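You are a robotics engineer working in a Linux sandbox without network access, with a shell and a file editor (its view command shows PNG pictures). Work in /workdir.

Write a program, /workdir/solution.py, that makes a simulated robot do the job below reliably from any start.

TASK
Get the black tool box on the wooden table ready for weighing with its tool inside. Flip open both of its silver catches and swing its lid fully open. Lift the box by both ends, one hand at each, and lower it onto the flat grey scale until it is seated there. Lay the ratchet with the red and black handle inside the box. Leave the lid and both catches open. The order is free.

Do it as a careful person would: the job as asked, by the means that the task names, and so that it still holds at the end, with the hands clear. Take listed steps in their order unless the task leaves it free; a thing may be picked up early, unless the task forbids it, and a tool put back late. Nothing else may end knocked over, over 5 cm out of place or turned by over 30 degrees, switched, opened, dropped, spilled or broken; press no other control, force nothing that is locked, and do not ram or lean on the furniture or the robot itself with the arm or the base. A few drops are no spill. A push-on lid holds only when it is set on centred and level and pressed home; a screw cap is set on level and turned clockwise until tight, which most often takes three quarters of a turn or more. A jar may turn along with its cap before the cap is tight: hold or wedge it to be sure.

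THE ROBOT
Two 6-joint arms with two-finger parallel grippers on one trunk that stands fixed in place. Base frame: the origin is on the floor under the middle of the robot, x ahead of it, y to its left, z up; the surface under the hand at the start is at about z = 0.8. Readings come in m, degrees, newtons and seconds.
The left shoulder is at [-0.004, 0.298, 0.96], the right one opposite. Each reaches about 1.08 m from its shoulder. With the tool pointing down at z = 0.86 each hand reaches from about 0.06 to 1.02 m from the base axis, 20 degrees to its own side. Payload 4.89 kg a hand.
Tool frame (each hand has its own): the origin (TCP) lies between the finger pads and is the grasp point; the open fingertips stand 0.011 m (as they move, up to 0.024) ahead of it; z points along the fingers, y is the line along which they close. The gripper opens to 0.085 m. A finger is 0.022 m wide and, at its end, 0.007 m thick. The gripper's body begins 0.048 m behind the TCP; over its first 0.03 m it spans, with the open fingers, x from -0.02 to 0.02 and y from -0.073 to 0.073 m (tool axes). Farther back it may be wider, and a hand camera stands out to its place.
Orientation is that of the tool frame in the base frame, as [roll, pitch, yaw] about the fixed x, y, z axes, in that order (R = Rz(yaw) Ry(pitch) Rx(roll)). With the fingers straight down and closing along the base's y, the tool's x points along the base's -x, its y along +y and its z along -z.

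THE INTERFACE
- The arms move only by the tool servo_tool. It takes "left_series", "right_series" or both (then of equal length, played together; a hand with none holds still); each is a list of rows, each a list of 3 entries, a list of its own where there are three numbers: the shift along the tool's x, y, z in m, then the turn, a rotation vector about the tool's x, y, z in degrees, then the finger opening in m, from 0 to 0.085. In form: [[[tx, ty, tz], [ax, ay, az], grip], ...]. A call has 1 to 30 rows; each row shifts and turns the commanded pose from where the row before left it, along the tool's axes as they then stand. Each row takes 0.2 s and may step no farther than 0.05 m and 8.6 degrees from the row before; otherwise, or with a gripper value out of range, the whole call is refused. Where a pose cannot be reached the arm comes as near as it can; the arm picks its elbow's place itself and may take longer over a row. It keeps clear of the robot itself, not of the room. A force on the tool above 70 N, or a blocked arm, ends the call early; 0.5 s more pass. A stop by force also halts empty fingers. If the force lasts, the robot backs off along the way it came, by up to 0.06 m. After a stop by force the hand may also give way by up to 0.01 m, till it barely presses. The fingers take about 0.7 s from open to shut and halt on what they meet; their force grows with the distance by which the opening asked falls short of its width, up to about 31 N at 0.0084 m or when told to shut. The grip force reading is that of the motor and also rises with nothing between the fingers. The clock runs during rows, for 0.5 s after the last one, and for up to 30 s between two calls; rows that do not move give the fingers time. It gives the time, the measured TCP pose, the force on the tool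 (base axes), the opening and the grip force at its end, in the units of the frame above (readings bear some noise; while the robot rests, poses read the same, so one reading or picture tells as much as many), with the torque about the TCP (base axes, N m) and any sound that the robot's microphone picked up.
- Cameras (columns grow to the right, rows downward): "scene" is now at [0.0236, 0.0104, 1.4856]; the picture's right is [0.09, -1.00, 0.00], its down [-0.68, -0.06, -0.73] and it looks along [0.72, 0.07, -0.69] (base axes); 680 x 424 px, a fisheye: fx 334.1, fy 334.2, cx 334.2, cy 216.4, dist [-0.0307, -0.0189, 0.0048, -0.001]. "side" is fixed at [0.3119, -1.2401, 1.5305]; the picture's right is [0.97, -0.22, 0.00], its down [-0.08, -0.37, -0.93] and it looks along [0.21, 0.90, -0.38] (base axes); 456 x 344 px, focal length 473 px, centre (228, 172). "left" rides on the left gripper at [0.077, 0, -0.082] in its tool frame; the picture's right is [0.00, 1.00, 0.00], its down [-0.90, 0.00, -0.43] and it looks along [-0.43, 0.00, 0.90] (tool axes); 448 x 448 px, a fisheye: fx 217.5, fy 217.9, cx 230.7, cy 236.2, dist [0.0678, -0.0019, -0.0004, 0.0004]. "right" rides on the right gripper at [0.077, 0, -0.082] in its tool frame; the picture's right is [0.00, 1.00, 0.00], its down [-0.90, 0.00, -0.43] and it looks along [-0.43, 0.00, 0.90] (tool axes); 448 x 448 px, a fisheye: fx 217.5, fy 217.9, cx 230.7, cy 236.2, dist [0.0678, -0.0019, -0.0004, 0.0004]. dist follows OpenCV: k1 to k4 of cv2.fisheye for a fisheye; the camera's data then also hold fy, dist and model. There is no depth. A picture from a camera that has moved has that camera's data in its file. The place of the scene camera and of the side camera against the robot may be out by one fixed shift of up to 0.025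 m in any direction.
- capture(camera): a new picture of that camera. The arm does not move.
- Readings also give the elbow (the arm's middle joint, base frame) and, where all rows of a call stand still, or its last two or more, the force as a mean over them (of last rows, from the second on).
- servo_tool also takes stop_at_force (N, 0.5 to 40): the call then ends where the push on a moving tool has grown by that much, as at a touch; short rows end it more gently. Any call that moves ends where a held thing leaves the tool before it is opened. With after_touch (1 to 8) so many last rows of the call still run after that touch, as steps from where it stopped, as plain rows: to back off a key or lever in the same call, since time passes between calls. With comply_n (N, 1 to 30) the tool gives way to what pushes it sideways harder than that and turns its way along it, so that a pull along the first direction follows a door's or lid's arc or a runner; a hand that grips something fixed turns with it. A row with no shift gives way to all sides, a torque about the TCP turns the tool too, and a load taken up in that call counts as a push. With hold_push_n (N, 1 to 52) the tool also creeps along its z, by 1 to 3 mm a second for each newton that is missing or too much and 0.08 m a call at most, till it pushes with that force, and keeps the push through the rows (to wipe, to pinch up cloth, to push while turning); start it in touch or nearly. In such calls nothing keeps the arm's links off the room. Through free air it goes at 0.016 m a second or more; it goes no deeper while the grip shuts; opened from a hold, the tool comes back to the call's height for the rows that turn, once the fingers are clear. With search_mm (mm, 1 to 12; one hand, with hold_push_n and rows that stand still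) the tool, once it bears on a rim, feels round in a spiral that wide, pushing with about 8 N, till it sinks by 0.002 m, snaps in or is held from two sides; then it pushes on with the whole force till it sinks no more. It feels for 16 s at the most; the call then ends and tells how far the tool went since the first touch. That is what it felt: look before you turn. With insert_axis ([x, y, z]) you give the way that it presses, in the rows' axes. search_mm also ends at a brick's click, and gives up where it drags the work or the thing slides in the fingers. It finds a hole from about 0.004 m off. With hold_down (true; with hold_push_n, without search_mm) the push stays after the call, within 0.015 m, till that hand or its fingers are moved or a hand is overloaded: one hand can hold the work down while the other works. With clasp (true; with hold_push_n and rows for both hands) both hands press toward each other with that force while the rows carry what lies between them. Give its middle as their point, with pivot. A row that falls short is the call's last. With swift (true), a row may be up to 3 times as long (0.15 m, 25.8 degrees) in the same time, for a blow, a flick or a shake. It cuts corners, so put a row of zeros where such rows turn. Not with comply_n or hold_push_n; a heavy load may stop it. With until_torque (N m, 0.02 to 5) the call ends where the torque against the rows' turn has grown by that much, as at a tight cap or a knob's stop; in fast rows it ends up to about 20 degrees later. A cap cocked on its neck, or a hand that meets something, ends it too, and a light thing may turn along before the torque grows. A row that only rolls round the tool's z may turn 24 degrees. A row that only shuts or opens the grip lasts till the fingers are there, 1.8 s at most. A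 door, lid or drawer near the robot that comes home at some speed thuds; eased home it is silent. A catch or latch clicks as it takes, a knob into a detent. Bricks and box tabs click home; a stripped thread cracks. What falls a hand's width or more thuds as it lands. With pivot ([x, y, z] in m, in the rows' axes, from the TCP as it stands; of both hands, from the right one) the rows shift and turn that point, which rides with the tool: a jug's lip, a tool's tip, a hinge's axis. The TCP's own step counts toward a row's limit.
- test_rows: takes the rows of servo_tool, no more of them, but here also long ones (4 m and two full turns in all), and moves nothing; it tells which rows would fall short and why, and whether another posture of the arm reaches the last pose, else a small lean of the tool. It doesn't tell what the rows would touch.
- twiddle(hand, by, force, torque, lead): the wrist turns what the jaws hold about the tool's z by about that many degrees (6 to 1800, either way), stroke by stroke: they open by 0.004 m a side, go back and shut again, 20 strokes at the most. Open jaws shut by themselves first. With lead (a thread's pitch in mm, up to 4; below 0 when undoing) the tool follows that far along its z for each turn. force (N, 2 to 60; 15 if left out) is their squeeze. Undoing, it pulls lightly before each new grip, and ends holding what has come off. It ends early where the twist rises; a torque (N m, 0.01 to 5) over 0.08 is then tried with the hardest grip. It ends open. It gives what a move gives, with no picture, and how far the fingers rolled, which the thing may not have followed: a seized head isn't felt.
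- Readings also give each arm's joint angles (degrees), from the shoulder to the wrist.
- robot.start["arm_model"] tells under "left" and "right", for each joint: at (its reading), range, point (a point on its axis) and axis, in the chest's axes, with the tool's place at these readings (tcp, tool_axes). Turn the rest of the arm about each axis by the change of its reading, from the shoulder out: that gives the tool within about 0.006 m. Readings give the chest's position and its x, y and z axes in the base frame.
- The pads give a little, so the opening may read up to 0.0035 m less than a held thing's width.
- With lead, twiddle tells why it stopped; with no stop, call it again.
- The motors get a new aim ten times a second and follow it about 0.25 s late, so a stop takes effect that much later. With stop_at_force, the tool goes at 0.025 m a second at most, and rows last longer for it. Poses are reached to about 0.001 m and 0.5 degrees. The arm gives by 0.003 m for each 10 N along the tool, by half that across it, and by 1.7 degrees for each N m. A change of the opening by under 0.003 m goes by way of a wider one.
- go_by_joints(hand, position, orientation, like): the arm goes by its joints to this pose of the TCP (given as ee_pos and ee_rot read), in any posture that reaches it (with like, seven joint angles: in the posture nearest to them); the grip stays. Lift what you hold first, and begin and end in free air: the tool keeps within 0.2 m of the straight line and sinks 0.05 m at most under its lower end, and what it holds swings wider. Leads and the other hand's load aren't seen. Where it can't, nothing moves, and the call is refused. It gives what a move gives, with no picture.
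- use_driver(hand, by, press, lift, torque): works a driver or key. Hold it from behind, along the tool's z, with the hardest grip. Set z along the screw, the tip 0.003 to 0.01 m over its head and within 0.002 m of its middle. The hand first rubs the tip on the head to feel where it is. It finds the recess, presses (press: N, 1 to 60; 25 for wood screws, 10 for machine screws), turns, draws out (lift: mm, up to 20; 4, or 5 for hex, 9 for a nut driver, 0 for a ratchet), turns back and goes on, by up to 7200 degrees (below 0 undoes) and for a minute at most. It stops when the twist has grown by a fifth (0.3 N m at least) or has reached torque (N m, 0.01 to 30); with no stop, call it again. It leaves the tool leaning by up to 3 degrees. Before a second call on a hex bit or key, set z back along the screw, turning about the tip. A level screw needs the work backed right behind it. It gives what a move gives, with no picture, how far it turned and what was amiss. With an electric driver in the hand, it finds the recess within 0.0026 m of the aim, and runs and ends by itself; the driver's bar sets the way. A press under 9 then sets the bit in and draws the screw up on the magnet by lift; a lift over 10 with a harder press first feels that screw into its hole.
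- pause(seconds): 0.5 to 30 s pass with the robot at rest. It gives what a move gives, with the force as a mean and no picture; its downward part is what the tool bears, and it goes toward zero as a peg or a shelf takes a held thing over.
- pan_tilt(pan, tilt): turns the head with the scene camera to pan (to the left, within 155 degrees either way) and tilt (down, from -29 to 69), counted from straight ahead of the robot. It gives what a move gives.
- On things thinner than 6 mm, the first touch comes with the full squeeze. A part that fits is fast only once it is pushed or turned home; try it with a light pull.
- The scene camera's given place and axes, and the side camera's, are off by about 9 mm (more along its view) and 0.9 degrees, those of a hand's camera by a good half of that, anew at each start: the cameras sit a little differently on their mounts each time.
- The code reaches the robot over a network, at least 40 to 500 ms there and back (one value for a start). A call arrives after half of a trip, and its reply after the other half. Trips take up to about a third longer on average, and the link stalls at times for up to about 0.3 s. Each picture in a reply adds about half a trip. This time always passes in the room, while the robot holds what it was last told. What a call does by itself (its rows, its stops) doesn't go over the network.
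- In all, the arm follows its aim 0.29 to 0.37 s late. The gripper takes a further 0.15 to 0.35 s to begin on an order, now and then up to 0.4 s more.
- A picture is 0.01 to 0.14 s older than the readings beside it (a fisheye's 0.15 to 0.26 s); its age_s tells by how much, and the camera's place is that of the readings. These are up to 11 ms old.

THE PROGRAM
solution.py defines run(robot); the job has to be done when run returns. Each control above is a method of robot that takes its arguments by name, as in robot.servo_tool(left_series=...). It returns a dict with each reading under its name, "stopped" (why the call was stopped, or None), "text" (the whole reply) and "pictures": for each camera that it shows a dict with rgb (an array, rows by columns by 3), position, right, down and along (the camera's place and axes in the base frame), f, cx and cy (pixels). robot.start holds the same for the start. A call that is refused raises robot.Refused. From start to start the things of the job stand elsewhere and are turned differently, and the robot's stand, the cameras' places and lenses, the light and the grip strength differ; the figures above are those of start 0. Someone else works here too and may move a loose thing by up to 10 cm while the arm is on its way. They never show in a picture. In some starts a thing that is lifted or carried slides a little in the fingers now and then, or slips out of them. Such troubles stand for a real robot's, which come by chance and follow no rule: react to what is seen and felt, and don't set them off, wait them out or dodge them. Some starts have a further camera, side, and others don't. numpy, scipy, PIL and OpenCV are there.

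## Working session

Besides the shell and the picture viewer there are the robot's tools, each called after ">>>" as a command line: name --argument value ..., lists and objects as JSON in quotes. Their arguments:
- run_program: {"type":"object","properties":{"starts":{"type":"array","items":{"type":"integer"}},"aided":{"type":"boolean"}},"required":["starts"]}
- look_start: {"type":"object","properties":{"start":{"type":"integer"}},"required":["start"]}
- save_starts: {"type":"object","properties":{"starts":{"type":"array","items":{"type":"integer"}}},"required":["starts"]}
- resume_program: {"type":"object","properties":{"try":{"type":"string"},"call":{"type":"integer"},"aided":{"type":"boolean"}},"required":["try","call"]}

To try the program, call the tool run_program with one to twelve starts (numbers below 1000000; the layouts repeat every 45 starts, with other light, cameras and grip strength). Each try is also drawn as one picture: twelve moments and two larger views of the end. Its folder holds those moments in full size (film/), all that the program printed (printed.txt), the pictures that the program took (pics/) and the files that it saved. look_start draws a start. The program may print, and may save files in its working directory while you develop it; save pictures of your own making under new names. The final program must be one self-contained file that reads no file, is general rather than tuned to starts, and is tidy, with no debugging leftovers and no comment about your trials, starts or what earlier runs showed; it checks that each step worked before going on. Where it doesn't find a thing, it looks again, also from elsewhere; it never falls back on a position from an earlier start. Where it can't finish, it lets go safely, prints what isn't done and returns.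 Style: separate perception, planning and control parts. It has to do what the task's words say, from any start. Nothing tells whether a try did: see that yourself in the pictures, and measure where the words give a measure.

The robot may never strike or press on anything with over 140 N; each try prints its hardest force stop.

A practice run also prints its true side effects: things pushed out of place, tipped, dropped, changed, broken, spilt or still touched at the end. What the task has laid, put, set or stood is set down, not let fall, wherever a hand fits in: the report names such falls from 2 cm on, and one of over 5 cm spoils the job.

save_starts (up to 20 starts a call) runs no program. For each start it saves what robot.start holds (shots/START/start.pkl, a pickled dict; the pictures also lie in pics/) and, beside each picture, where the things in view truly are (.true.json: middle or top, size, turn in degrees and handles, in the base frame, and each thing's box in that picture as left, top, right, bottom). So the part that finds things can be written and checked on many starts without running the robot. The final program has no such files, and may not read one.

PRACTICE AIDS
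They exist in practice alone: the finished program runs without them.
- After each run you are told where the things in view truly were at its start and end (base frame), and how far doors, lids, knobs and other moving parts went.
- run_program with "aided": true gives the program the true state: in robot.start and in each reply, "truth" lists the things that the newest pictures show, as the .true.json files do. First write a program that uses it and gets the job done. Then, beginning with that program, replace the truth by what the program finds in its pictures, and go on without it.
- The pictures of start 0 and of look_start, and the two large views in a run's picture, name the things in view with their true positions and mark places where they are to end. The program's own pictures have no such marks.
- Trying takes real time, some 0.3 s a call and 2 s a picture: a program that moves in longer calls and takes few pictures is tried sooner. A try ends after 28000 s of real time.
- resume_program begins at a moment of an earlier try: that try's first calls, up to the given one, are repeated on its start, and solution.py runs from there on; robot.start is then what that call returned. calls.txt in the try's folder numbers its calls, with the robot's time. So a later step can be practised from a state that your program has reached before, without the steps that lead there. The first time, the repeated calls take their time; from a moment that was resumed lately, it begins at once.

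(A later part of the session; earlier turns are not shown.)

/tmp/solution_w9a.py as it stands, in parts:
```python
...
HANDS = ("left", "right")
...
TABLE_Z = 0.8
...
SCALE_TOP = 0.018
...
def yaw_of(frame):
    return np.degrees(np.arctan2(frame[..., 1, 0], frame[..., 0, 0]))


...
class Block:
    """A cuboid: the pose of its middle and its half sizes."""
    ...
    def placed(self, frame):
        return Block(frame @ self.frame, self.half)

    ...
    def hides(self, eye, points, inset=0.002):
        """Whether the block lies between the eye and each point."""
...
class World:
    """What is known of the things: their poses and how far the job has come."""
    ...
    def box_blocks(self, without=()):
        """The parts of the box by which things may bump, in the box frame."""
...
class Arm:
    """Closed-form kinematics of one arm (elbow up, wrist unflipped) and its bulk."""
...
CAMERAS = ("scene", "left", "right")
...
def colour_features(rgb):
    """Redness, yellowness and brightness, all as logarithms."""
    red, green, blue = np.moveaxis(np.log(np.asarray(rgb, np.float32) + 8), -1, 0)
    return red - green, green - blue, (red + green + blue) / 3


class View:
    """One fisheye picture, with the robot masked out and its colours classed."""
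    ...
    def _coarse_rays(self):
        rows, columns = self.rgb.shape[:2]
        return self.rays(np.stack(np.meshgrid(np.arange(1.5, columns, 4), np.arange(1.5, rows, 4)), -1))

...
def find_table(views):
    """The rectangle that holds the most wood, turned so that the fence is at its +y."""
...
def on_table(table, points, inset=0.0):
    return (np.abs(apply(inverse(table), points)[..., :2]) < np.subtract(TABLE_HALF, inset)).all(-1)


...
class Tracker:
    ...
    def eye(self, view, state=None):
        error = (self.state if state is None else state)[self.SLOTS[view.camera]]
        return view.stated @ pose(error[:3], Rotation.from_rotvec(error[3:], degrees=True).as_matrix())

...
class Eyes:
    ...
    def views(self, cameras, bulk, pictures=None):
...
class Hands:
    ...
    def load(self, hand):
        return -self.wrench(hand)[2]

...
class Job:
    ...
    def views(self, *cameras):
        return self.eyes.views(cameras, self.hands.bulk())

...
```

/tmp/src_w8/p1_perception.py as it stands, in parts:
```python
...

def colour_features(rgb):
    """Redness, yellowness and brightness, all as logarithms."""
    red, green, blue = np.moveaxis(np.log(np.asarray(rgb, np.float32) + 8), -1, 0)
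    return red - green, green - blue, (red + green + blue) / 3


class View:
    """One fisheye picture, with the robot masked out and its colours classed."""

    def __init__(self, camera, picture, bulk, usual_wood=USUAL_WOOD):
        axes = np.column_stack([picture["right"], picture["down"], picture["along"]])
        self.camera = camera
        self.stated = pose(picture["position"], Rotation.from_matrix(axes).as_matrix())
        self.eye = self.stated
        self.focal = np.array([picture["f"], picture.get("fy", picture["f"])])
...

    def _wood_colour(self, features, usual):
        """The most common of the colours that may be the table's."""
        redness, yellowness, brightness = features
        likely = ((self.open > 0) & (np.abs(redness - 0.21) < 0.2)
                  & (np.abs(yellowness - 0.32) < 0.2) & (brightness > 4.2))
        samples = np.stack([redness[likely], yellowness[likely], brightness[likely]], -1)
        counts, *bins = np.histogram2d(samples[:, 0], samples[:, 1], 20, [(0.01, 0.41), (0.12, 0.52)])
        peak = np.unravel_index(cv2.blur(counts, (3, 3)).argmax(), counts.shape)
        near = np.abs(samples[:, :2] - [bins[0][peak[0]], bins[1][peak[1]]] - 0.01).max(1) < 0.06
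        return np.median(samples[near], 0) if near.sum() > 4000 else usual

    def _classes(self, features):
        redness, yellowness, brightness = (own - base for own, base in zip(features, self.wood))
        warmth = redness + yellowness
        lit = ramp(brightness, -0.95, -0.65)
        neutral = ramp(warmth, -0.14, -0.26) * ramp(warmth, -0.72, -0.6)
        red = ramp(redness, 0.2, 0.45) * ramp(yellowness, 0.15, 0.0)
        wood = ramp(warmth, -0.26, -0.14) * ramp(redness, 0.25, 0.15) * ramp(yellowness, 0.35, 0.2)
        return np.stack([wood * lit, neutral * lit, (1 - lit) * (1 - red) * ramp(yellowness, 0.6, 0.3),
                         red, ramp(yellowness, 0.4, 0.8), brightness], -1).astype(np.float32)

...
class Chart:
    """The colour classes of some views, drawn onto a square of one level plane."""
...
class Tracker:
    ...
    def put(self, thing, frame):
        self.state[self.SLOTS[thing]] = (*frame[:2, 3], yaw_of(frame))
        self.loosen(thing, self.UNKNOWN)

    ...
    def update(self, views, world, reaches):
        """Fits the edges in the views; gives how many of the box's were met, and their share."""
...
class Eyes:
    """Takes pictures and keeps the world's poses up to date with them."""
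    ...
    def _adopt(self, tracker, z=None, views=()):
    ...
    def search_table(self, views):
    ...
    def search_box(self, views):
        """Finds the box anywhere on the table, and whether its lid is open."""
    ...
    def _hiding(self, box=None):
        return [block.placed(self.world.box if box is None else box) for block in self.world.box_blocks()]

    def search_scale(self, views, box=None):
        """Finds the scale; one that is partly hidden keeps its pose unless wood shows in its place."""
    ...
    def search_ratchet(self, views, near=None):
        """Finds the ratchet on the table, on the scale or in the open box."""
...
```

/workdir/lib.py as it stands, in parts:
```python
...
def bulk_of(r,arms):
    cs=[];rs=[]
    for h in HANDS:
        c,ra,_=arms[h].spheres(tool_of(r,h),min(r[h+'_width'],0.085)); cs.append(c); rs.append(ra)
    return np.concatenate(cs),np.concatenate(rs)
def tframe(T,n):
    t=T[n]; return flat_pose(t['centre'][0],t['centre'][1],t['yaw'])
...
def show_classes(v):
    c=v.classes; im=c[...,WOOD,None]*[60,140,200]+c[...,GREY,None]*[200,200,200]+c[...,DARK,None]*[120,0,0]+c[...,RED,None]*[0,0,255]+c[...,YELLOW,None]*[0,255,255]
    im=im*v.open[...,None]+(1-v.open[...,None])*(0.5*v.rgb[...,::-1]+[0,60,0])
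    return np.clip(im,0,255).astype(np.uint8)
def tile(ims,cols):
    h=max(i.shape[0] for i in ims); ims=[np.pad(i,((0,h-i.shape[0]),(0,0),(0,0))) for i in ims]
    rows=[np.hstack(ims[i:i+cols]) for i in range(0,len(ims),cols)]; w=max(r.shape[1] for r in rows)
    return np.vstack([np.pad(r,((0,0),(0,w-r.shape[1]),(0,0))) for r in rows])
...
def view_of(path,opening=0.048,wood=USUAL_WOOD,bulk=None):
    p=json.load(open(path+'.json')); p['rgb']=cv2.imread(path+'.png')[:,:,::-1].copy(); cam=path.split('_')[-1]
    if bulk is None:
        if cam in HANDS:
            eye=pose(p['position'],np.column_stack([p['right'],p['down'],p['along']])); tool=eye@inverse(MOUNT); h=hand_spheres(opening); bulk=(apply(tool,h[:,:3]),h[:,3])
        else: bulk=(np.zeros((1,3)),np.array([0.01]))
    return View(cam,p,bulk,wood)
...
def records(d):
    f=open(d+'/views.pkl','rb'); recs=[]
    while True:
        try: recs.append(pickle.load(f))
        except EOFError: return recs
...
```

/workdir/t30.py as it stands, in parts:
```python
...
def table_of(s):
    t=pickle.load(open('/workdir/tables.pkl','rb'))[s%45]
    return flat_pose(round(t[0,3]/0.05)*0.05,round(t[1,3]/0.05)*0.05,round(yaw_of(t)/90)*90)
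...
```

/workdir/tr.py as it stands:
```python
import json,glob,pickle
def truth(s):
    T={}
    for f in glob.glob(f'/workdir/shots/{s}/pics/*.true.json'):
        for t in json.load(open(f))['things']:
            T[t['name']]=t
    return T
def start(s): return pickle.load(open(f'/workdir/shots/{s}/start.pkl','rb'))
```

View /tmp/a.png

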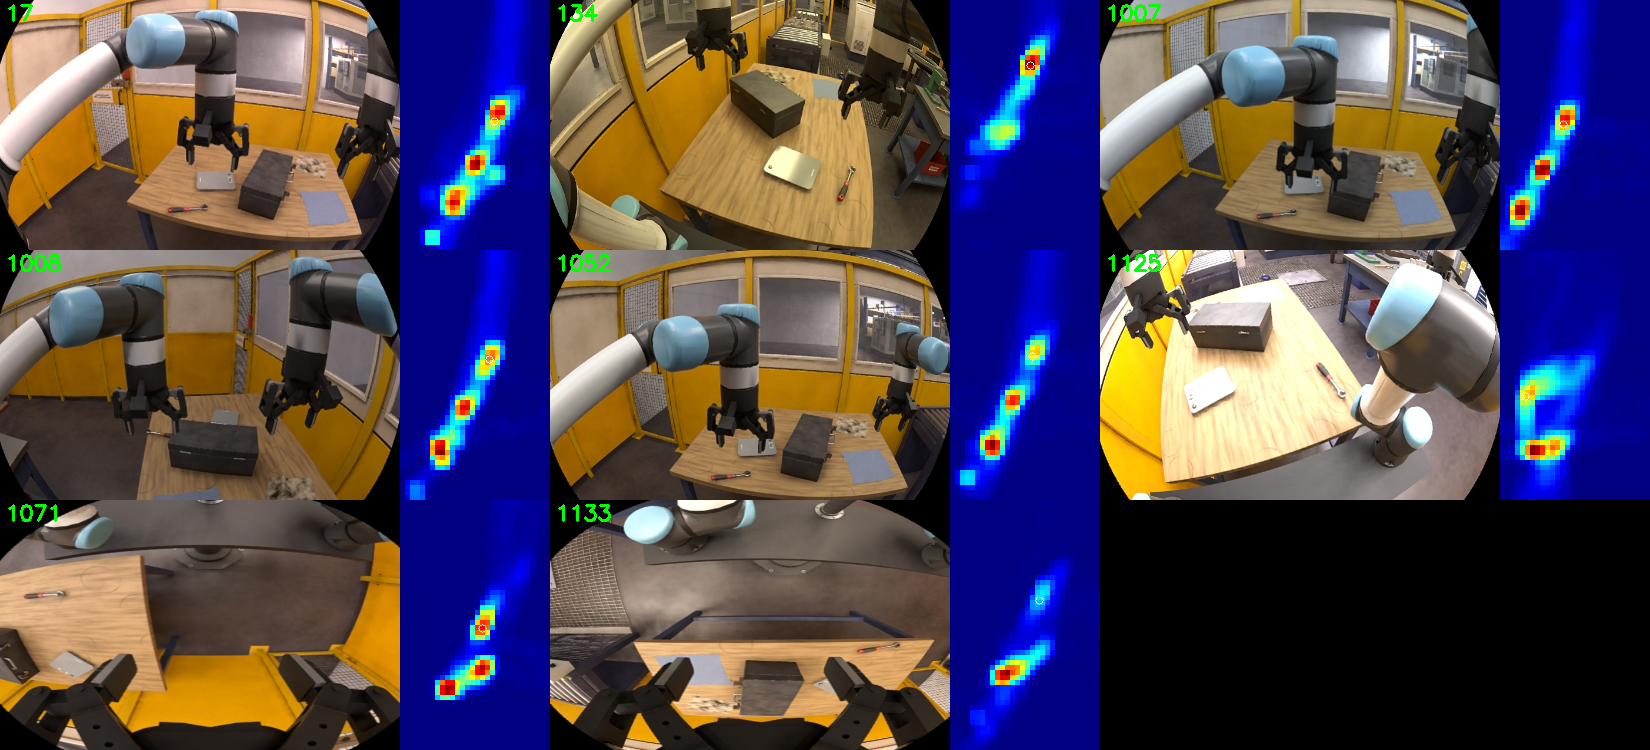

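```bash
cd /workdir && cat > t32.py <<'E'
# cache: per recorded picture the open pixels' features (thinned) and the true wood colour
from lib import *
import os,re
from multiprocessing import Pool
from t30 import table_of
def pack(v,s,box,lid,tag,prev):
    f=np.stack(colour_features(cv2.GaussianBlur(v.rgb,(0,0),0.7)),-1)
    w=World(box=box,lid=lid); hid=[] if box is None else [Block(b.frame,b.half+0.01).placed(box) for b in w.box_blocks()]
    rays=v._coarse_rays(); eye=v.eye[:3,3]; t=(TABLE_Z-eye[2])/np.minimum(rays[...,2],-1e-3); pts=eye+rays*t[...,None]
    sub=f[1::4,1::4][:rays.shape[0],:rays.shape[1]]; op=v.open[1::4,1::4][:rays.shape[0],:rays.shape[1]]>0
    on=on_table(table_of(s),pts.reshape(-1,3),0.02)&op.ravel()
    for b in hid: on&=~b.hides(eye,pts.reshape(-1,3))
    tr=np.median(sub.reshape(-1,3)[on],0) if on.sum()>30 else np.full(3,np.nan)
    m=(v.open>0)&(f[...,2]>4.0); m[1::2]=False; m[:,1::2]=False
    return dict(tag=tag,cam=v.camera,f=f[m].astype(np.float16),true=tr,n=on.sum()*16,old=np.array(v.wood),prev=prev)
def shot(s):
    r=start(s); T=truth(s); arms={h:Arm(h,r) for h in HANDS}; b=bulk_of(r,arms)
    return [pack(View(c,r['pictures'][c],b),s,tframe(T,'tool box'),0,'shots/%d/pics/000_%s'%(s,c),None) for c in CAMERAS]
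def run_(d):
    s=int(d.split('start')[1]); recs=records(d); out=[]
    files={c:sorted(glob.glob(d+'/pics/*_%s.json'%c)) for c in CAMERAS}; k=dict.fromkeys(CAMERAS,0)
    for rec in recs:
        for cam,stated in rec['cams']:
            while k[cam]<len(files[cam]) and not np.allclose(json.load(open(files[cam][k[cam]]))['position'],stated[:3,3],atol=1e-6): k[cam]+=1
            if k[cam]>=len(files[cam]): return out
            p=files[cam][k[cam]][:-5]; k[cam]+=1
            v=view_of(p,wood=rec['woods'][cam],bulk=rec['bulk']); out.append(pack(v,s,rec['world']['box'],rec['world']['lid'],p,rec['woods'][cam]))
    return out
if __name__=='__main__':
    ds=sorted(os.path.dirname(f) for f in glob.glob('runs/*/views.pkl'))[-60:]
    with Pool(2) as p:
        A=p.map(shot,sorted(int(d) for d in os.listdir('shots'))); B=p.map(run_,ds,1)
    pickle.dump((A,B),open('/tmp/pics.pkl','wb')); print(sum(map(len,A)),sum(map(len,B)))
E
time OMP_NUM_THREADS=1 python3 t32.py
```

```text
606 2424
real	1m58.453s
user	3m35.207s
sys	0m6.797s
```

```bash
cd /workdir && cat > t33.py <<'E'
import pickle,numpy as np,cv2
np.set_printoptions(precision=2,suppress=True,linewidth=200)
A,B=pickle.load(open('/tmp/pics.pkl','rb'))
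# how the true colour varies within a run
d=[];tags=[]
for run in B:
    first={}
    for p in run:
        if p['n']<4000: continue
        if p['cam'] in first: d.append(p['true']-first[p['cam']]); tags.append(p['tag'])
        first[p['cam']]=p['true']
d=np.array(d); print('change from picture to picture'); print(np.percentile(d,[0,1,5,50,95,99,100],axis=0).T)
allp=[p for r in A+B for p in r]
print('true range'); print(np.percentile([p['true'] for p in allp if p['n']>4000],[0,1,5,50,95,99,100],axis=0).T)
print('few wood pixels',sum(p['n']<4000 for p in allp),'of',len(allp))
def new(f,least,top=0.72):
    f=f.astype(np.float32); f=f[f[:,2]>4.2]
    counts,*bins=np.histogram2d(f[:,0],f[:,1],(24,40),[(-0.04,0.44),(0.0,0.8)])
    sm=cv2.GaussianBlur(counts,(0,0),1.0); around=cv2.boxFilter(counts,-1,(5,5),normalize=False)*4
    pk=(sm==cv2.dilate(sm,np.ones((5,5))))&(around>least); pk[:,:6]=False; pk[:,int(top/0.02):]=False
    if not pk.any(): return None
    i,j=np.nonzero(pk); k=j.argmax()
    near=np.abs(f[:,:2]-[bins[0][i[k]]+0.01,bins[1][j[k]]+0.01]).max(1)<0.06
    return np.median(f[near],0)
for name,fn in (('old',lambda p:p['old']),*[('new%d'%l,lambda p,l=l:new(p['f'],l)) for l in (2500,4000,6000)]):
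    bad=[];none=0
    for p in allp:
        e=fn(p)
        if e is None: none+=1; continue
        t=p['true'] if p['n']>1500 else p['prev']
        if t is not None and (np.abs(e-t)>[0.07,0.08,0.3]).any(): bad.append((p['tag'].replace('runs/','').replace('pics/',''),p['n'],np.array(t),e))
    print(name,len(bad),'none',none)
    if name in('old','new4000'):
        for b in bad[:40]: print('   ',*b)
E
python3 t33.py
```

```text
change from picture to picture
[[-0.24 -0.05 -0.03  0.    0.02  0.05  0.14]
 [-0.42 -0.08 -0.04  0.    0.04  0.09  0.38]
 [-0.65 -0.29 -0.17 -0.01  0.22  0.38  0.98]]
true range
[[-0.06  0.1   0.14  0.19  0.24  0.26  0.33]
 [-0.14  0.17  0.21  0.28  0.35  0.38  0.55]
 [ 4.1   4.63  4.77  5.01  5.21  5.34  5.48]]
few wood pixels 57 of 3030
old 48 none 0
    shots/17/000_scene 27712 [0.28 0.33 4.98] [0.2  0.15 5.22]
    shots/134/000_scene 59136 [0.22 0.55 4.95] [0.11 0.28 4.58]
    shots/1007/000_scene 26336 [0.16 0.31 4.84] [0.08 0.14 5.01]
    shots/1008/000_scene 23824 [0.25 0.35 4.6 ] [0.16 0.17 4.79]
    shots/1052/000_scene 23568 [0.24 0.39 4.85] [0.15 0.2  4.97]
    shots/1071/000_left 30560 [0.23 0.29 5.14] [0.24 0.13 4.31]
    shots/1133/000_right 9136 [0.26 0.4  5.13] [0.17 0.13 4.59]
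    015_start71/008_left 52176 [0.09 0.21 5.43] [0.17 0.23 5.36]
    015_start71/070_left 93952 [0.12 0.23 5.41] [0.2  0.27 5.21]
    015_start71/100_left 88848 [0.1  0.24 5.42] [0.18 0.29 5.35]
    016_start74/176_scene 32528 [0.03 0.06 4.55] [0.1  0.21 5.1 ]
    016_start74/178_scene 33568 [0.02 0.01 4.25] [0.1  0.21 5.22]
    016_start75/078_left 36576 [0.19 0.24 4.74] [0.27 0.36 4.52]
    016_start81/048_right 8656 [0.23 0.34 4.91] [0.15 0.17 5.06]
    016_start81/069_scene 48784 [0.19 0.24 4.79] [0.22 0.33 4.81]
    016_start82/128_scene 33616 [0.18 0.28 4.58] [0.18 0.29 4.96]
    016_start83/158_scene 50848 [0.2  0.25 4.54] [0.21 0.27 4.86]
    016_start83/160_scene 48496 [0.19 0.22 4.54] [0.2  0.26 4.92]
    016_start83/162_scene 43920 [0.13 0.12 4.75] [0.2  0.25 4.98]
    017_start85/102_scene 47104 [0.18 0.2  4.6 ] [0.2  0.25 5.08]
    017_start92/113_scene 31968 [0.11 0.1  4.22] [0.18 0.29 4.98]
    017_start94/016_right 55936 [0.15 0.26 5.34] [0.21 0.35 5.23]
    017_start94/061_right 19808 [-0.06 -0.14  5.43] [0.15 0.25 5.37]
    017_start95/129_scene 30976 [0.17 0.24 4.7 ] [0.17 0.24 5.11]
    017_start95/131_scene 21152 [0.16 0.13 4.44] [0.17 0.24 5.18]
    018_start6/073_left 16000 [0.04 0.11 4.99] [0.21 0.37 4.9 ]
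    018_start6/138_scene 27856 [0.11 0.1  4.41] [0.18 0.29 4.96]
    020_start6/074_left 15984 [0.04 0.12 5.03] [0.21 0.37 4.93]
    020_start6/139_scene 27776 [0.1  0.09 4.4 ] [0.18 0.29 4.96]
    025_start101/104_scene 51392 [0.23 0.37 4.58] [0.24 0.38 5.  ]
    025_start107/015_right 66416 [0.18 0.2  5.21] [0.21 0.29 5.14]
    027_start98/121_left 2080 [0.17 0.27 5.22] [0.13 0.15 5.24]
    028_start108/000_scene 41648 [0.22 0.27 4.95] [0.15 0.14 5.16]
    028_start110/097_scene 51472 [0.17 0.23 4.9 ] [0.18 0.23 5.21]
    028_start119/095_scene 32800 [0.07 0.09 4.37] [0.15 0.26 5.02]
    028_start119/097_scene 33424 [0.06 0.04 4.1 ] [0.15 0.25 5.07]
    030_start130/102_scene 46480 [0.17 0.3  4.6 ] [0.18 0.31 4.92]
    030_start130/104_scene 47184 [0.16 0.28 4.53] [0.17 0.31 5.06]
    032_start103/098_left 8208 [0.18 0.25 5.17] [0.14 0.14 5.17]
    032_start103/126_left 1696 [0.19 0.27 5.13] [0.14 0.14 5.17]
new2500 117 none 15
new4000 110 none 27
    shots/51/000_right 45872 [0.12 0.32 5.37] [0.25 0.41 5.19]
    shots/55/000_right 48128 [0.18 0.26 5.07] [0.23 0.34 4.88]
    shots/1037/000_right 50256 [0.21 0.28 5.1 ] [0.25 0.37 4.93]
    shots/1082/000_right 47760 [0.19 0.26 5.24] [0.23 0.36 5.07]
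    shots/1111/000_right 49360 [0.21 0.3  5.16] [0.25 0.38 5.04]
    shots/1127/000_right 52848 [0.2  0.28 5.01] [0.24 0.37 4.82]
    015_start70/014_right 46256 [0.15 0.21 5.17] [0.2  0.3  4.84]
    015_start70/017_right 26992 [0.15 0.2  5.13] [0.19 0.33 4.97]
    015_start71/004_left 48784 [0.08 0.22 5.44] [0.2  0.29 5.27]
    015_start71/070_left 93952 [0.12 0.23 5.41] [0.2  0.27 5.22]
    015_start71/097_left 17568 [0.09 0.23 5.43] [0.23 0.3  5.16]
    015_start71/100_left 88848 [0.1  0.24 5.42] [0.19 0.29 5.34]
    016_start74/176_scene 32528 [0.03 0.06 4.55] [0.1  0.22 5.09]
    016_start74/178_scene 33568 [0.02 0.01 4.25] [0.1  0.21 5.22]
    016_start75/078_left 36576 [0.19 0.24 4.74] [0.27 0.36 4.52]
    016_start76/013_right 60832 [0.15 0.21 5.26] [0.2  0.3  5.05]
    016_start76/044_left 38224 [0.17 0.21 4.85] [0.22 0.3  4.66]
    016_start76/115_right 9520 [0.16 0.22 5.12] [0.2  0.3  4.95]
    016_start78/019_right 66672 [0.19 0.3  5.22] [0.23 0.38 5.15]
    016_start78/102_left 12528 [0.25 0.34 5.2 ] [0.31 0.44 4.89]
    016_start80/126_right 40480 [0.16 0.24 4.88] [0.18 0.32 4.87]
    016_start81/069_scene 48784 [0.19 0.24 4.79] [0.23 0.33 4.81]
    016_start82/013_right 57152 [0.22 0.28 4.95] [0.26 0.37 4.82]
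    016_start82/128_scene 33616 [0.18 0.28 4.58] [0.18 0.29 4.95]
    016_start82/139_scene 35616 [0.18 0.29 5.02] [0.25 0.38 4.52]
    016_start83/061_right 12272 [0.19 0.18 4.98] [0.25 0.31 4.72]
    016_start83/158_scene 50848 [0.2  0.25 4.54] [0.21 0.27 4.86]
    016_start83/160_scene 48496 [0.19 0.22 4.54] [0.2  0.26 4.92]
    016_start83/162_scene 43920 [0.13 0.12 4.75] [0.2  0.25 4.98]
    017_start84/015_right 60112 [0.16 0.24 5.06] [0.21 0.33 4.87]
    017_start85/100_scene 46192 [0.19 0.24 4.69] [0.2  0.25 4.99]
    017_start85/102_scene 47104 [0.18 0.2  4.6 ] [0.2  0.25 5.08]
    017_start86/016_right 60144 [0.21 0.26 5.12] [0.24 0.35 5.02]
    017_start87/015_right 51600 [0.21 0.29 4.8 ] [0.25 0.37 4.68]
    017_start89/017_right 41232 [0.22 0.3  5.13] [0.27 0.41 4.96]
    017_start89/097_right 45504 [0.23 0.32 4.97] [0.28 0.41 4.8 ]
    017_start91/060_left 74016 [0.2  0.3  5.04] [0.25 0.4  4.84]
    017_start92/012_right 41792 [0.15 0.25 5.11] [0.19 0.35 4.95]
    017_start92/016_right 45504 [0.16 0.25 5.1 ] [0.19 0.34 4.93]
    017_start92/030_right 77296 [0.15 0.24 5.01] [0.2  0.35 4.79]
new6000 102 none 45
```

```bash
cd /workdir && cat > t34.py <<'E'
import pickle,numpy as np,cv2
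np.set_printoptions(precision=2,suppress=True,linewidth=200)
A,B=pickle.load(open('/tmp/pics.pkl','rb'))
allp=[p for r in A+B for p in r]
def new(f,k,lo=0.12,hi=0.72):
    f=f.astype(np.float32); f=f[f[:,2]>4.2]
    counts,*bins=np.histogram2d(f[:,0],f[:,1],(24,int(round((hi-lo)/0.02))),[(-0.04,0.44),(lo,hi)])
    sc=cv2.blur(counts,(3,3))*np.exp(k*bins[1][:-1])
    pk=np.unravel_index(sc.argmax(),sc.shape)
    near=(np.abs(f[:,:2]-[bins[0][pk[0]]+0.01,bins[1][pk[1]]+0.01]).max(1)<0.06)&(f[:,1]>lo)
    return np.median(f[near],0) if near.sum()*4>4000 else None
for k in (0,4,6,8,10):
    bad=[];none=0;ds=[]
    for p in allp:
        e=new(p['f'],k)
        if e is None: none+=1; continue
        t=p['true'] if p['n']>1500 else p['prev']
        tol=[0.07,0.08,0.3]
        ds.append(e-p['old'])
        if t is not None and (np.abs(e-t)>tol).any() and ((np.abs(e-p['old'])>[0.03,0.04,0.15]).any() or 'shots' in p['tag'] or e[1]<0.19): bad.append((p['tag'].replace('runs/','').replace('pics/',''),p['n'],np.array(t),p['old'],e))
    print('k',k,len(bad),'none',none,np.percentile(ds,[5,50,95],axis=0).T.round(3).tolist())
    if k in (6,8):
        for b in bad[:25]: print('   ',*b)
E
python3 t34.py
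```

```text
k 0 11 none 24 [[-0.0, -0.0, 0.0], [-0.001, -0.0, 0.001], [-0.003, -0.0, 0.003]]
k 4 26 none 25 [[-0.0, 0.0, 0.007], [-0.0, 0.0, 0.014], [-0.034, -0.001, 0.002]]
k 6 41 none 31 [[-0.0, 0.0, 0.021], [-0.0, 0.0, 0.047], [-0.082, -0.001, 0.002]]
    shots/51/000_right 45872 [0.12 0.32 5.37] [0.08 0.31 5.41] [0.26 0.42 5.16]
    015_start71/097_left 17568 [0.09 0.23 5.43] [0.08 0.23 5.44] [0.23 0.3  5.16]
    016_start73/018_right 38768 [0.23 0.25 4.93] [0.23 0.24 5.04] [0.28 0.34 4.83]
    016_start76/044_left 38224 [0.17 0.21 4.85] [0.17 0.21 4.84] [0.22 0.3  4.66]
    016_start77/017_right 66640 [0.12 0.19 5.05] [0.12 0.19 5.13] [0.15 0.28 4.96]
    016_start78/019_right 66672 [0.19 0.3  5.22] [0.19 0.29 5.25] [0.23 0.38 5.15]
    016_start80/126_right 40480 [0.16 0.24 4.88] [0.15 0.22 4.86] [0.18 0.32 4.87]
    017_start84/015_right 60112 [0.16 0.24 5.06] [0.17 0.24 5.07] [0.21 0.34 4.85]
    017_start86/016_right 60144 [0.21 0.26 5.12] [0.2  0.25 5.16] [0.24 0.35 5.02]
    017_start89/014_right 44880 [0.23 0.32 4.97] [0.22 0.31 5.09] [0.28 0.4  4.83]
    017_start89/017_right 41232 [0.22 0.3  5.13] [0.22 0.3  5.16] [0.27 0.41 4.96]
    017_start93/018_right 46624 [0.18 0.23 5.11] [0.18 0.23 5.13] [0.22 0.32 4.98]
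    017_start94/035_left 91840 [0.08 0.24 5.41] [0.14 0.27 5.3 ] [0.16 0.32 5.27]
    017_start95/129_scene 30976 [0.17 0.24 4.7 ] [0.17 0.24 5.11] [0.22 0.34 4.83]
    017_start95/144_scene 14880 [0.17 0.24 5.1 ] [0.17 0.25 5.13] [0.22 0.35 4.84]
    018_start12/008_left 56704 [0.2  0.29 5.16] [0.2  0.28 5.2 ] [0.23 0.38 5.05]
    019_start12/008_left 56672 [0.2  0.29 5.15] [0.2  0.28 5.2 ] [0.23 0.38 5.06]
    020_start12/008_left 56880 [0.2  0.29 5.16] [0.2  0.28 5.21] [0.23 0.38 5.06]
    021_start12/126_right 42256 [0.2  0.31 5.03] [0.2  0.32 5.05] [0.23 0.4  4.96]
    021_start12/148_right 73104 [0.19 0.31 4.97] [0.19 0.31 4.99] [0.23 0.4  4.88]
    021_start12/159_left 42832 [0.2  0.29 4.93] [0.21 0.3  4.97] [0.24 0.4  4.82]
    025_start107/004_left 52752 [0.19 0.21 5.  ] [0.19 0.21 4.98] [0.22 0.31 4.95]
    025_start107/083_left 29104 [0.18 0.2  5.12] [0.18 0.19 5.14] [0.22 0.3  4.94]
    027_start98/121_left 2080 [0.17 0.27 5.22] [0.13 0.15 5.24] [0.13 0.15 5.24]
    027_start99/018_right 48432 [0.19 0.28 5.08] [0.19 0.28 5.11] [0.22 0.37 4.95]
k 8 56 none 41 [[-0.0, 0.001, 0.028], [-0.0, 0.001, 0.064], [-0.126, -0.002, 0.002]]
    shots/51/000_right 45872 [0.12 0.32 5.37] [0.08 0.31 5.41] [0.26 0.42 5.16]
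    015_start71/019_right 45472 [0.15 0.19 5.3 ] [0.16 0.21 5.29] [0.19 0.3  5.14]
    015_start71/097_left 17568 [0.09 0.23 5.43] [0.08 0.23 5.44] [0.23 0.3  5.16]
    016_start73/018_right 38768 [0.23 0.25 4.93] [0.23 0.24 5.04] [0.28 0.34 4.83]
    016_start76/013_right 60832 [0.15 0.21 5.26] [0.15 0.21 5.32] [0.2  0.3  5.05]
    016_start76/044_left 38224 [0.17 0.21 4.85] [0.17 0.21 4.84] [0.22 0.3  4.66]
    016_start76/115_right 9520 [0.16 0.22 5.12] [0.16 0.22 5.1 ] [0.2  0.3  4.95]
    016_start77/017_right 66640 [0.12 0.19 5.05] [0.12 0.19 5.13] [0.15 0.28 4.96]
    016_start77/172_right 10624 [0.12 0.19 5.1 ] [0.12 0.19 5.06] [0.15 0.25 4.75]
    016_start78/019_right 66672 [0.19 0.3  5.22] [0.19 0.29 5.25] [0.23 0.38 5.15]
    016_start80/126_right 40480 [0.16 0.24 4.88] [0.15 0.22 4.86] [0.18 0.32 4.87]
    017_start84/015_right 60112 [0.16 0.24 5.06] [0.17 0.24 5.07] [0.21 0.34 4.85]
    017_start86/016_right 60144 [0.21 0.26 5.12] [0.2  0.25 5.16] [0.24 0.35 5.02]
    017_start87/015_right 51600 [0.21 0.29 4.8 ] [0.2  0.28 4.87] [0.25 0.38 4.68]
    017_start89/014_right 44880 [0.23 0.32 4.97] [0.22 0.31 5.09] [0.28 0.4  4.83]
    017_start89/017_right 41232 [0.22 0.3  5.13] [0.22 0.3  5.16] [0.27 0.41 4.96]
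    017_start89/097_right 45504 [0.23 0.32 4.97] [0.23 0.31 5.1 ] [0.28 0.41 4.8 ]
    017_start92/030_right 77296 [0.15 0.24 5.01] [0.15 0.23 5.11] [0.2  0.35 4.8 ]
    017_start93/018_right 46624 [0.18 0.23 5.11] [0.18 0.23 5.13] [0.22 0.32 4.98]
    017_start93/037_left 87872 [0.19 0.25 4.95] [0.19 0.25 4.99] [0.23 0.34 4.83]
    017_start94/035_left 91840 [0.08 0.24 5.41] [0.14 0.27 5.3 ] [0.16 0.32 5.27]
    017_start95/129_scene 30976 [0.17 0.24 4.7 ] [0.17 0.24 5.11] [0.22 0.34 4.83]
    017_start95/144_scene 14880 [0.17 0.24 5.1 ] [0.17 0.25 5.13] [0.22 0.35 4.84]
    018_start12/008_left 56704 [0.2  0.29 5.16] [0.2  0.28 5.2 ] [0.23 0.38 5.05]
    018_start12/060_right 29824 [0.18 0.29 5.15] [0.18 0.29 5.14] [0.23 0.41 4.91]
k 10 68 none 73 [[-0.0, 0.001, 0.032], [-0.0, 0.002, 0.071], [-0.149, -0.005, 0.002]]
```

```bash
cd /workdir && cat > t34.py <<'E'
import pickle,numpy as np,cv2
np.set_printoptions(precision=2,suppress=True,linewidth=200)
A,B=pickle.load(open('/tmp/pics.pkl','rb'))
allp=[p for r in A+B for p in r]
print('first pictures wood px',np.percentile([p['n'] for r in A for p in r],[0,1,5,50]))
def new(f,k,back,lo=0.12,hi=0.72):
    f=f.astype(np.float32); f=f[f[:,2]>4.2]
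    counts,*bins=np.histogram2d(f[:,0],f[:,1],(24,int(round((hi-lo)/0.02))),[(-0.04,0.44),(lo,hi)])
    counts=cv2.blur(counts,(3,3)); ys=bins[1][:-1]
    top=ys[(counts.max(0)*np.exp(k*ys)).argmax()]
    sc=counts*(ys>top-back)
    pk=np.unravel_index(sc.argmax(),sc.shape)
    near=(np.abs(f[:,:2]-[bins[0][pk[0]]+0.01,bins[1][pk[1]]+0.01]).max(1)<0.06)&(f[:,1]>lo)
    return np.median(f[near],0) if near.sum()*4>4000 else None
for k,back in ((8,0.11),(8,0.13),(10,0.13),(12,0.13)):
    bad=[];none=0;ds=[]
    for p in allp:
        e=new(p['f'],k,back)
        if e is None: none+=1; continue
        t=p['true'] if p['n']>1500 else p['prev']
        tol=[0.07,0.08,0.3]
        ds.append(e-p['old'])
        if t is not None and (np.abs(e-t)>tol).any() and ((np.abs(e-p['old'])>[0.03,0.04,0.15]).any() or 'shots' in p['tag'] or e[1]<0.19): bad.append((p['tag'].replace('runs/','').replace('pics/',''),p['n'],np.array(t),p['old'],e))
    print('k',k,back,len(bad),'none',none,np.percentile(ds,[1,50,99],axis=0).T.round(3).tolist())
    if back>0.12 and k<12:
        for b in bad[:25]: print('   ',*b)
E
python3 t34.py
```

```text
first pictures wood px [ 9136.  13905.6 29428.  48640. ]
k 8 0.11 3 none 36 [[-0.004, -0.0, 0.005], [-0.008, -0.0, 0.01], [-0.03, -0.0, 0.022]]
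k 8 0.13 3 none 35 [[-0.004, -0.0, 0.005], [-0.008, -0.0, 0.01], [-0.029, -0.0, 0.022]]
    015_start71/100_left 88848 [0.1  0.24 5.42] [0.18 0.29 5.35] [0.   0.19 5.5 ]
    030_start130/056_left 27456 [0.19 0.25 5.08] [0.19 0.27 5.06] [0.22 0.34 5.  ]
    032_start103/098_left 8208 [0.18 0.25 5.17] [0.14 0.14 5.17] [0.14 0.14 5.17]
k 10 0.13 2 none 69 [[-0.004, -0.0, 0.005], [-0.008, -0.0, 0.01], [-0.028, -0.0, 0.022]]
    015_start71/100_left 88848 [0.1  0.24 5.42] [0.18 0.29 5.35] [0.   0.19 5.5 ]
    030_start130/056_left 27456 [0.19 0.25 5.08] [0.19 0.27 5.06] [0.22 0.34 5.  ]
k 12 0.13 2 none 238 [[-0.004, -0.0, 0.005], [-0.008, -0.0, 0.009], [-0.026, -0.0, 0.023]]
```

```bash
cd /workdir && python3 - <<'E'
p='src/p1_perception.py'; s=open(p).read()
old=s[s.index('    def _wood_colour(self, features, usual):'):s.index('    def _classes(self, features):')]
new='''    def _wood_colour(self, features, usual):
        """The table's colour: of the common ones, the yellowest but for the fence's."""
        _, yellowness, brightness = features
        samples = np.stack(features, -1)[(self.open > 0) & (yellowness > 0.12) & (brightness > 4.2)]
        counts, *bins = np.histogram2d(samples[:, 0], samples[:, 1], (24, 30), [(-0.04, 0.44), (0.12, 0.72)])
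        counts, (reds, yellows) = cv2.blur(counts, (3, 3)), (edges[:-1] + 0.01 for edges in bins)
        yellowest = yellows[(counts.max(0) * np.exp(8 * yellows)).argmax()]
        row, column = np.unravel_index((counts * (yellows > yellowest - 0.13)).argmax(), counts.shape)
        near = np.abs(samples[:, :2] - (reds[row], yellows[column])).max(1) < 0.06
        return np.median(samples[near], 0) if near.sum() > 4000 else usual

'''
s=s.replace(old,new); open(p,'w').write(s)
E
cat > t35.py <<'E'
from lib import *
import os,lib
from multiprocessing import Pool
from t30 import table_of
def e3(a,b,mod=360):
    if a is None: return np.full(3,999.)
    return np.r_[1000*(a[:2,3]-b[:2,3]),(yaw_of(a)-yaw_of(b)+mod/2)%mod-mod/2]
def one(s):
    r=start(s); T=truth(s); arms={h:Arm(h,r) for h in HANDS}; b=bulk_of(r,arms)
    w=World(); E=Eyes(None,w); views=E.views(CAMERAS,b,r['pictures'])
    ok=E.search_table(views) and E.search_box(views)
    if ok and E.search_scale(views): E.search_ratchet(views)
    return s,np.array([e3(w.table,table_of(s)),e3(w.box,tframe(T,'tool box'),180),e3(w.scale,tframe(T,'parts scale')),e3(w.ratchet,tframe(T,'ratchet')) if 'ratchet' in T else np.zeros(3)])
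if __name__=='__main__':
    S=list(map(int,sys.argv[1:])) or sorted(int(d) for d in os.listdir('shots'))
    with Pool(2) as p: R=dict(p.map(one,S,1))
    for s in S:
        if (np.abs(R[s])>[[35,35,3],[20,20,4],[20,20,6],[25,25,8]]).any(): print(s,s%45,R[s].round().astype(int).tolist())
E
time OMP_NUM_THREADS=1 timeout 570 python3 t35.py
```

```text
107 17 [[0, -2, 0], [-2, -3, 0], [-4, -3, 176], [-4, -5, -2]]
1007 17 [[-8, 3, 0], [-4, 1, 0], [297, -687, -125], [-9, -2, -3]]
1008 18 [[-2, 9, 0], [0, 6, 0], [9, 5, -179], [-5, 0, -1]]
1026 36 [[198, -205, -90], [-1, -3, 1], [1, -2, 1], [-2, -3, 1]]
1053 18 [[-2, 3, 0], [0, 2, 0], [11, -2, 179], [-4, -3, -3]]
1064 29 [[-3, 2, 0], [-3, 1, 0], [1032, -291, 97], [-4, 1, 0]]
1071 36 [[203, -206, -90], [3, -4, 0], [6, -5, 0], [0, -1, 1]]
1072 37 [[-347, 1, 0], [-710, -24, -86], [-1, 0, -1], [999, 999, 999]]
1098 18 [[3, -1, 0], [3, -1, 0], [10, -2, 179], [-5, -8, -3]]
1116 36 [[205, -197, -90], [4, 8, 1], [4, 7, 1], [-1, 5, 1]]
real	5m32.652s
user	10m6.659s
sys	0m8.139s
```

```bash
cd /workdir && cat > t29.py <<'E'
from lib import *
ims=[]
for s in map(int,sys.argv[1:]):
    r=start(s); T=truth(s); arms={h:Arm(h,r) for h in HANDS}; b=bulk_of(r,arms)
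    w=World(); E=Eyes(None,w); views=E.views(CAMERAS,b,r['pictures'])
    t=find_table(views); print(s,[v.wood for v in views],None if t is None else (t[:2,3],yaw_of(t)))
    row=[views[0].rgb[...,::-1].astype(np.uint8)]+[show_classes(v) for v in views]
    im=tile(row,4); im=cv2.resize(im,None,fx=0.75,fy=0.75,interpolation=cv2.INTER_AREA); cv2.putText(im,str(s),(5,20),0,0.7,(0,255,0),2); ims.append(im)
cv2.imwrite('/tmp/a.png',tile(ims,1))
E
python3 t29.py 1072 1064 1007 1071 1125
```

```text
1072 [array([0.1829, 0.325 , 5.086 ], dtype=float32), array([0.1543, 0.2746, 5.1998], dtype=float32), array([0.1719, 0.2895, 5.2507], dtype=float32)] (array([0.6437, 0.094 ]), np.float64(-0.6499999999999999))
1064 [array([0.1773, 0.2495, 5.1474], dtype=float32), array([0.3149, 0.3678, 5.1001], dtype=float32), array([0.1745, 0.2922, 5.1965], dtype=float32)] (array([ 0.903 , -0.0002]), np.float64(-0.6000000000000001))
1007 [array([0.1637, 0.3246, 4.8033], dtype=float32), array([0.2078, 0.3532, 4.8659], dtype=float32), array([0.172 , 0.3463, 4.763 ], dtype=float32)] (array([ 1.025, -0.028]), np.float64(-88.14999999999999))
1071 [array([0.2377, 0.3664, 5.136 ], dtype=float32), array([0.2321, 0.2927, 5.1621], dtype=float32), array([0.1998, 0.2926, 5.0647], dtype=float32)] (array([ 0.653 , -0.8407]), np.float64(-89.4))
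1125 [array([0.0146, 0.2331, 5.4796], dtype=float32), array([0.1849, 0.2561, 5.2542], dtype=float32), array([0.2167, 0.3225, 5.1058], dtype=float32)] (array([ 0.847 , -0.0095]), np.float64(0.050000000000000044))
```

View /tmp/a.png

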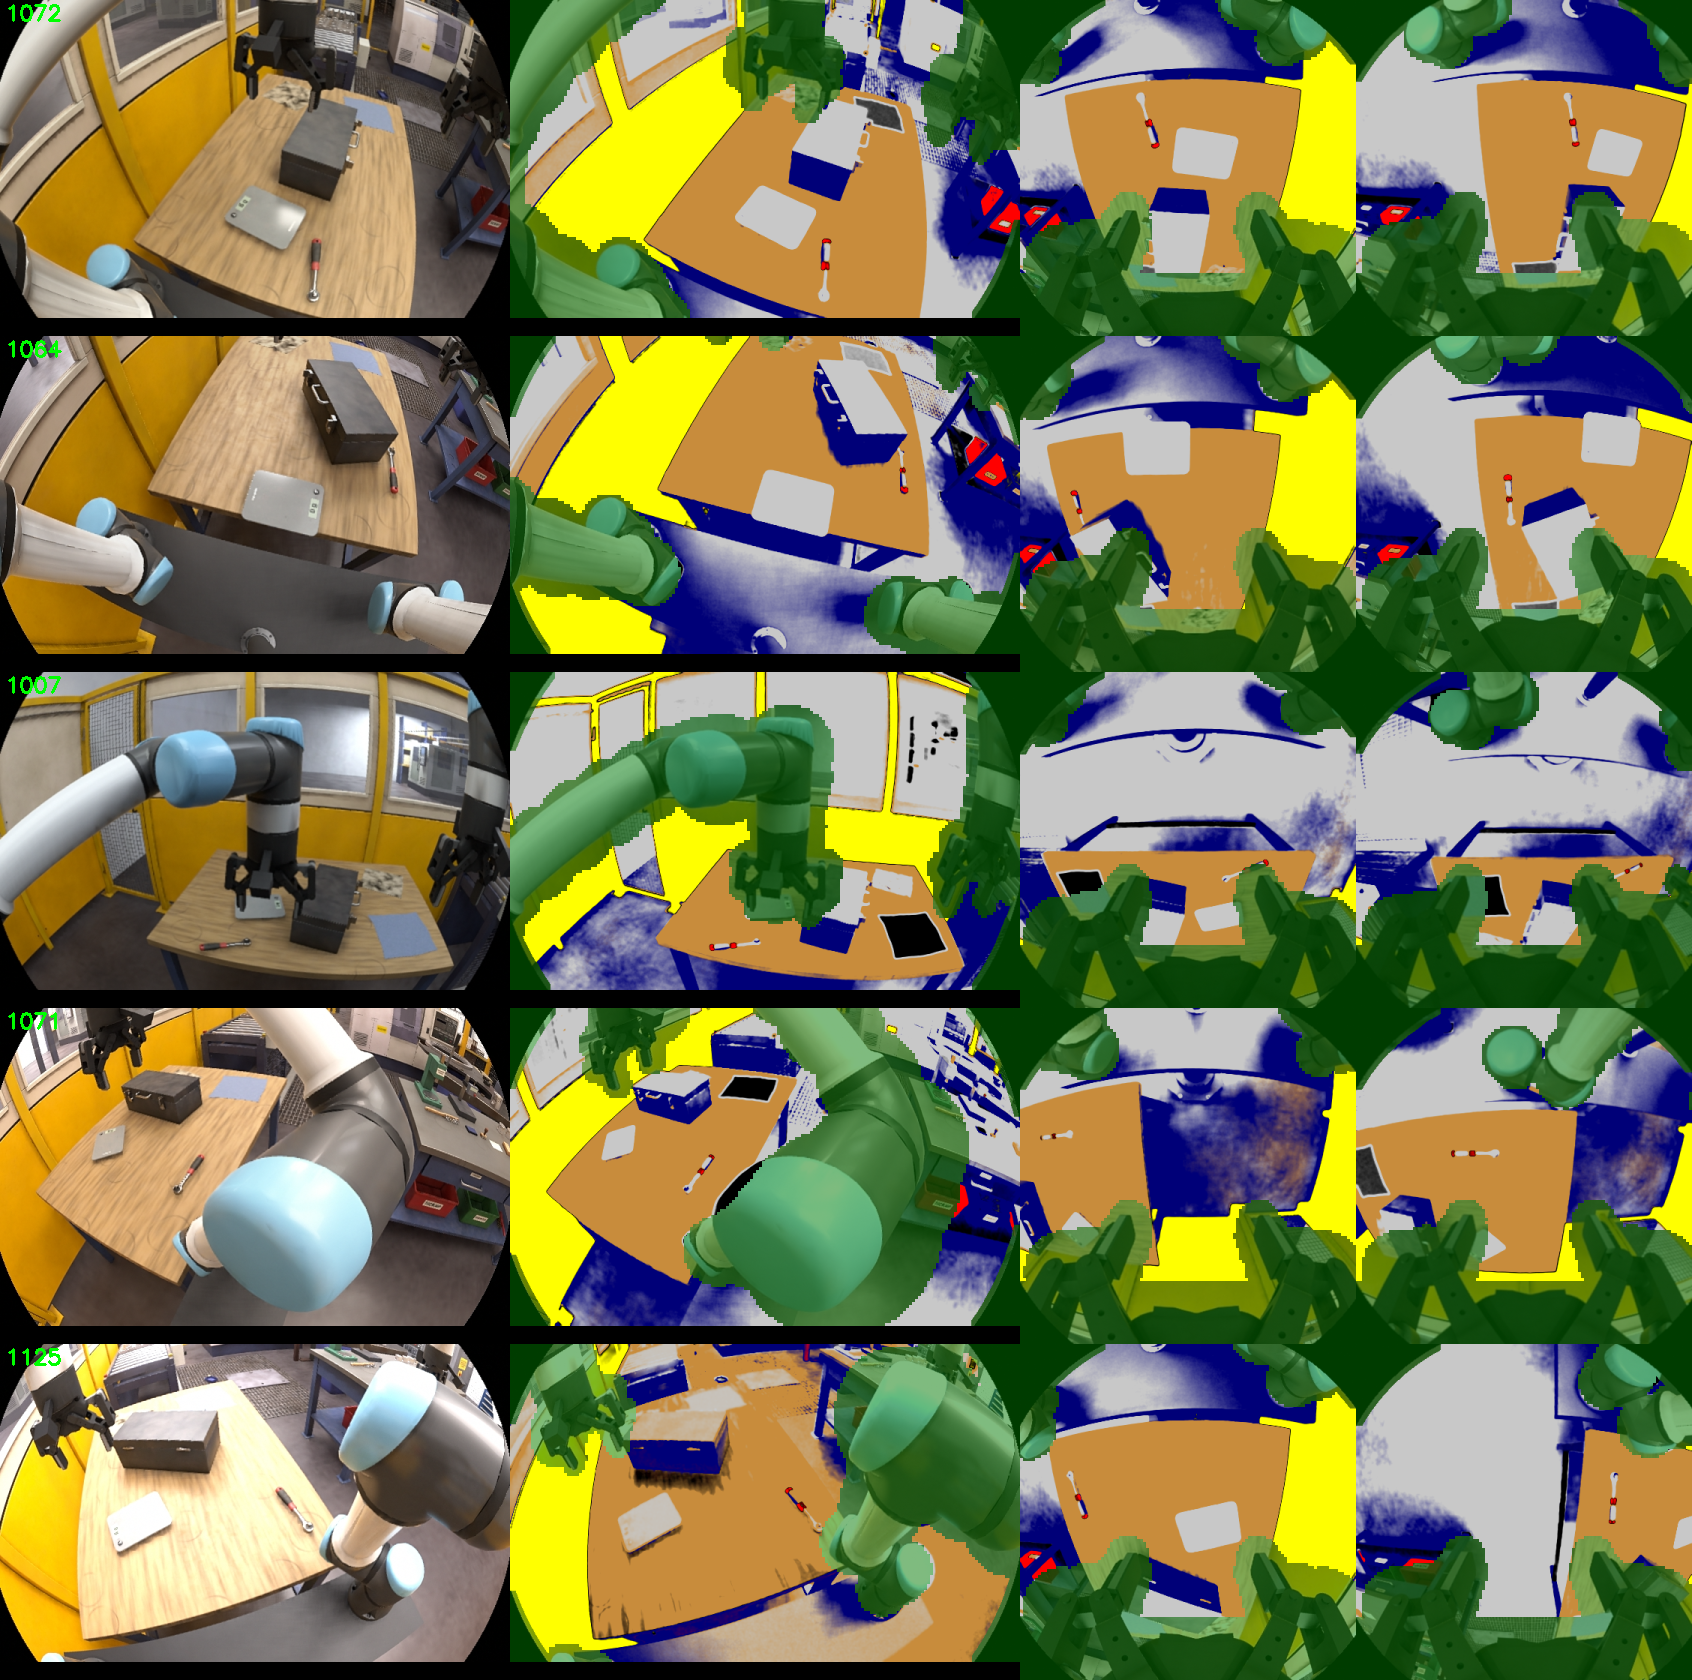

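```bash
cd /workdir && python3 - <<'E'
p='src/p1_perception.py'; s=open(p).read()
old=s[s.index('def colour_features(rgb):'):s.index('class View:')]
new='''def colour_features(rgb):
    """Redness, yellowness and brightness, all as logarithms. Where red is blown out, yellowness tells of it."""
    red, green, blue = np.moveaxis(np.log(np.asarray(rgb, np.float32) + 8), -1, 0)
    redness = np.where(rgb[..., 0] > 245, np.maximum(red - green, 0.6 * (green - blue)), red - green)
    return redness, green - blue, (red + green + blue) / 3


'''
s=s.replace(old,new); open(p,'w').write(s)
import pickle,numpy as np
t=pickle.load(open('tables.pkl','rb')); c,sn=0,-1
t[36]=np.array([[0,1,0,0.65],[-1,0,0,-0.85],[0,0,1,0.8],[0,0,0,1.]]); pickle.dump(t,open('tables.pkl','wb'))
E
cat > t36.py <<'E'
# cache charts for table and scale experiments
from lib import *
import os
from multiprocessing import Pool
from t30 import table_of
def one(s):
    r=start(s); T=truth(s); arms={h:Arm(h,r) for h in HANDS}; b=bulk_of(r,arms)
    w=World(); E=Eyes(None,w); views=E.views(CAMERAS,b,r['pictures'])
    c1=Chart(views,(0.7,0.0),TABLE_Z,1.8,0.015); c1.points=None; c1.classes=c1.classes.astype(np.float16)
    E.tracker.put('table',table_of(s)); E.tracker.update(views,World(),(0.04,0.02,0.01)); E._adopt(E.tracker); E.search_box(views)
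    hiding=[Block(k.frame,k.half+0.01) for k in E._hiding()]
    c2=Chart(views,w.table[:3,3],TABLE_Z+0.8*SCALE_TOP,0.85,0.005,hiding); c2.points=c2.points.astype(np.float32); c2.classes=c2.classes.astype(np.float16)
    pickle.dump((c1,c2,w.table,tframe(T,'parts scale')),open('/tmp/charts/%d.pkl'%s,'wb'))
if __name__=='__main__':
    os.makedirs('/tmp/charts',exist_ok=True)
    with Pool(2) as p: p.map(one,sorted(int(d) for d in os.listdir('shots')),1)
E
time OMP_NUM_THREADS=1 python3 t36.py; python3 t29.py 1125 51 134
```

```text
1125 [array([0.1485, 0.2452, 5.4551], dtype=float32), array([0.1849, 0.2561, 5.2545], dtype=float32), array([0.2167, 0.3225, 5.1058], dtype=float32)] (array([ 0.8375, -0.0125]), np.float64(1.25))
51 [array([0.2047, 0.3125, 5.2447], dtype=float32), array([0.22  , 0.3146, 5.0827], dtype=float32), array([0.1922, 0.3181, 5.3823], dtype=float32)] (array([0.8625, 0.0218]), np.float64(-0.6000000000000001))
134 [array([0.2237, 0.5483, 4.9415], dtype=float32), array([0.234 , 0.3224, 5.0093], dtype=float32), array([0.1872, 0.2931, 5.014 ], dtype=float32)] (array([0.8997, 0.05  ]), np.float64(-0.6000000000000001))
real	2m15.468s
user	4m13.519s
sys	0m4.121s
```

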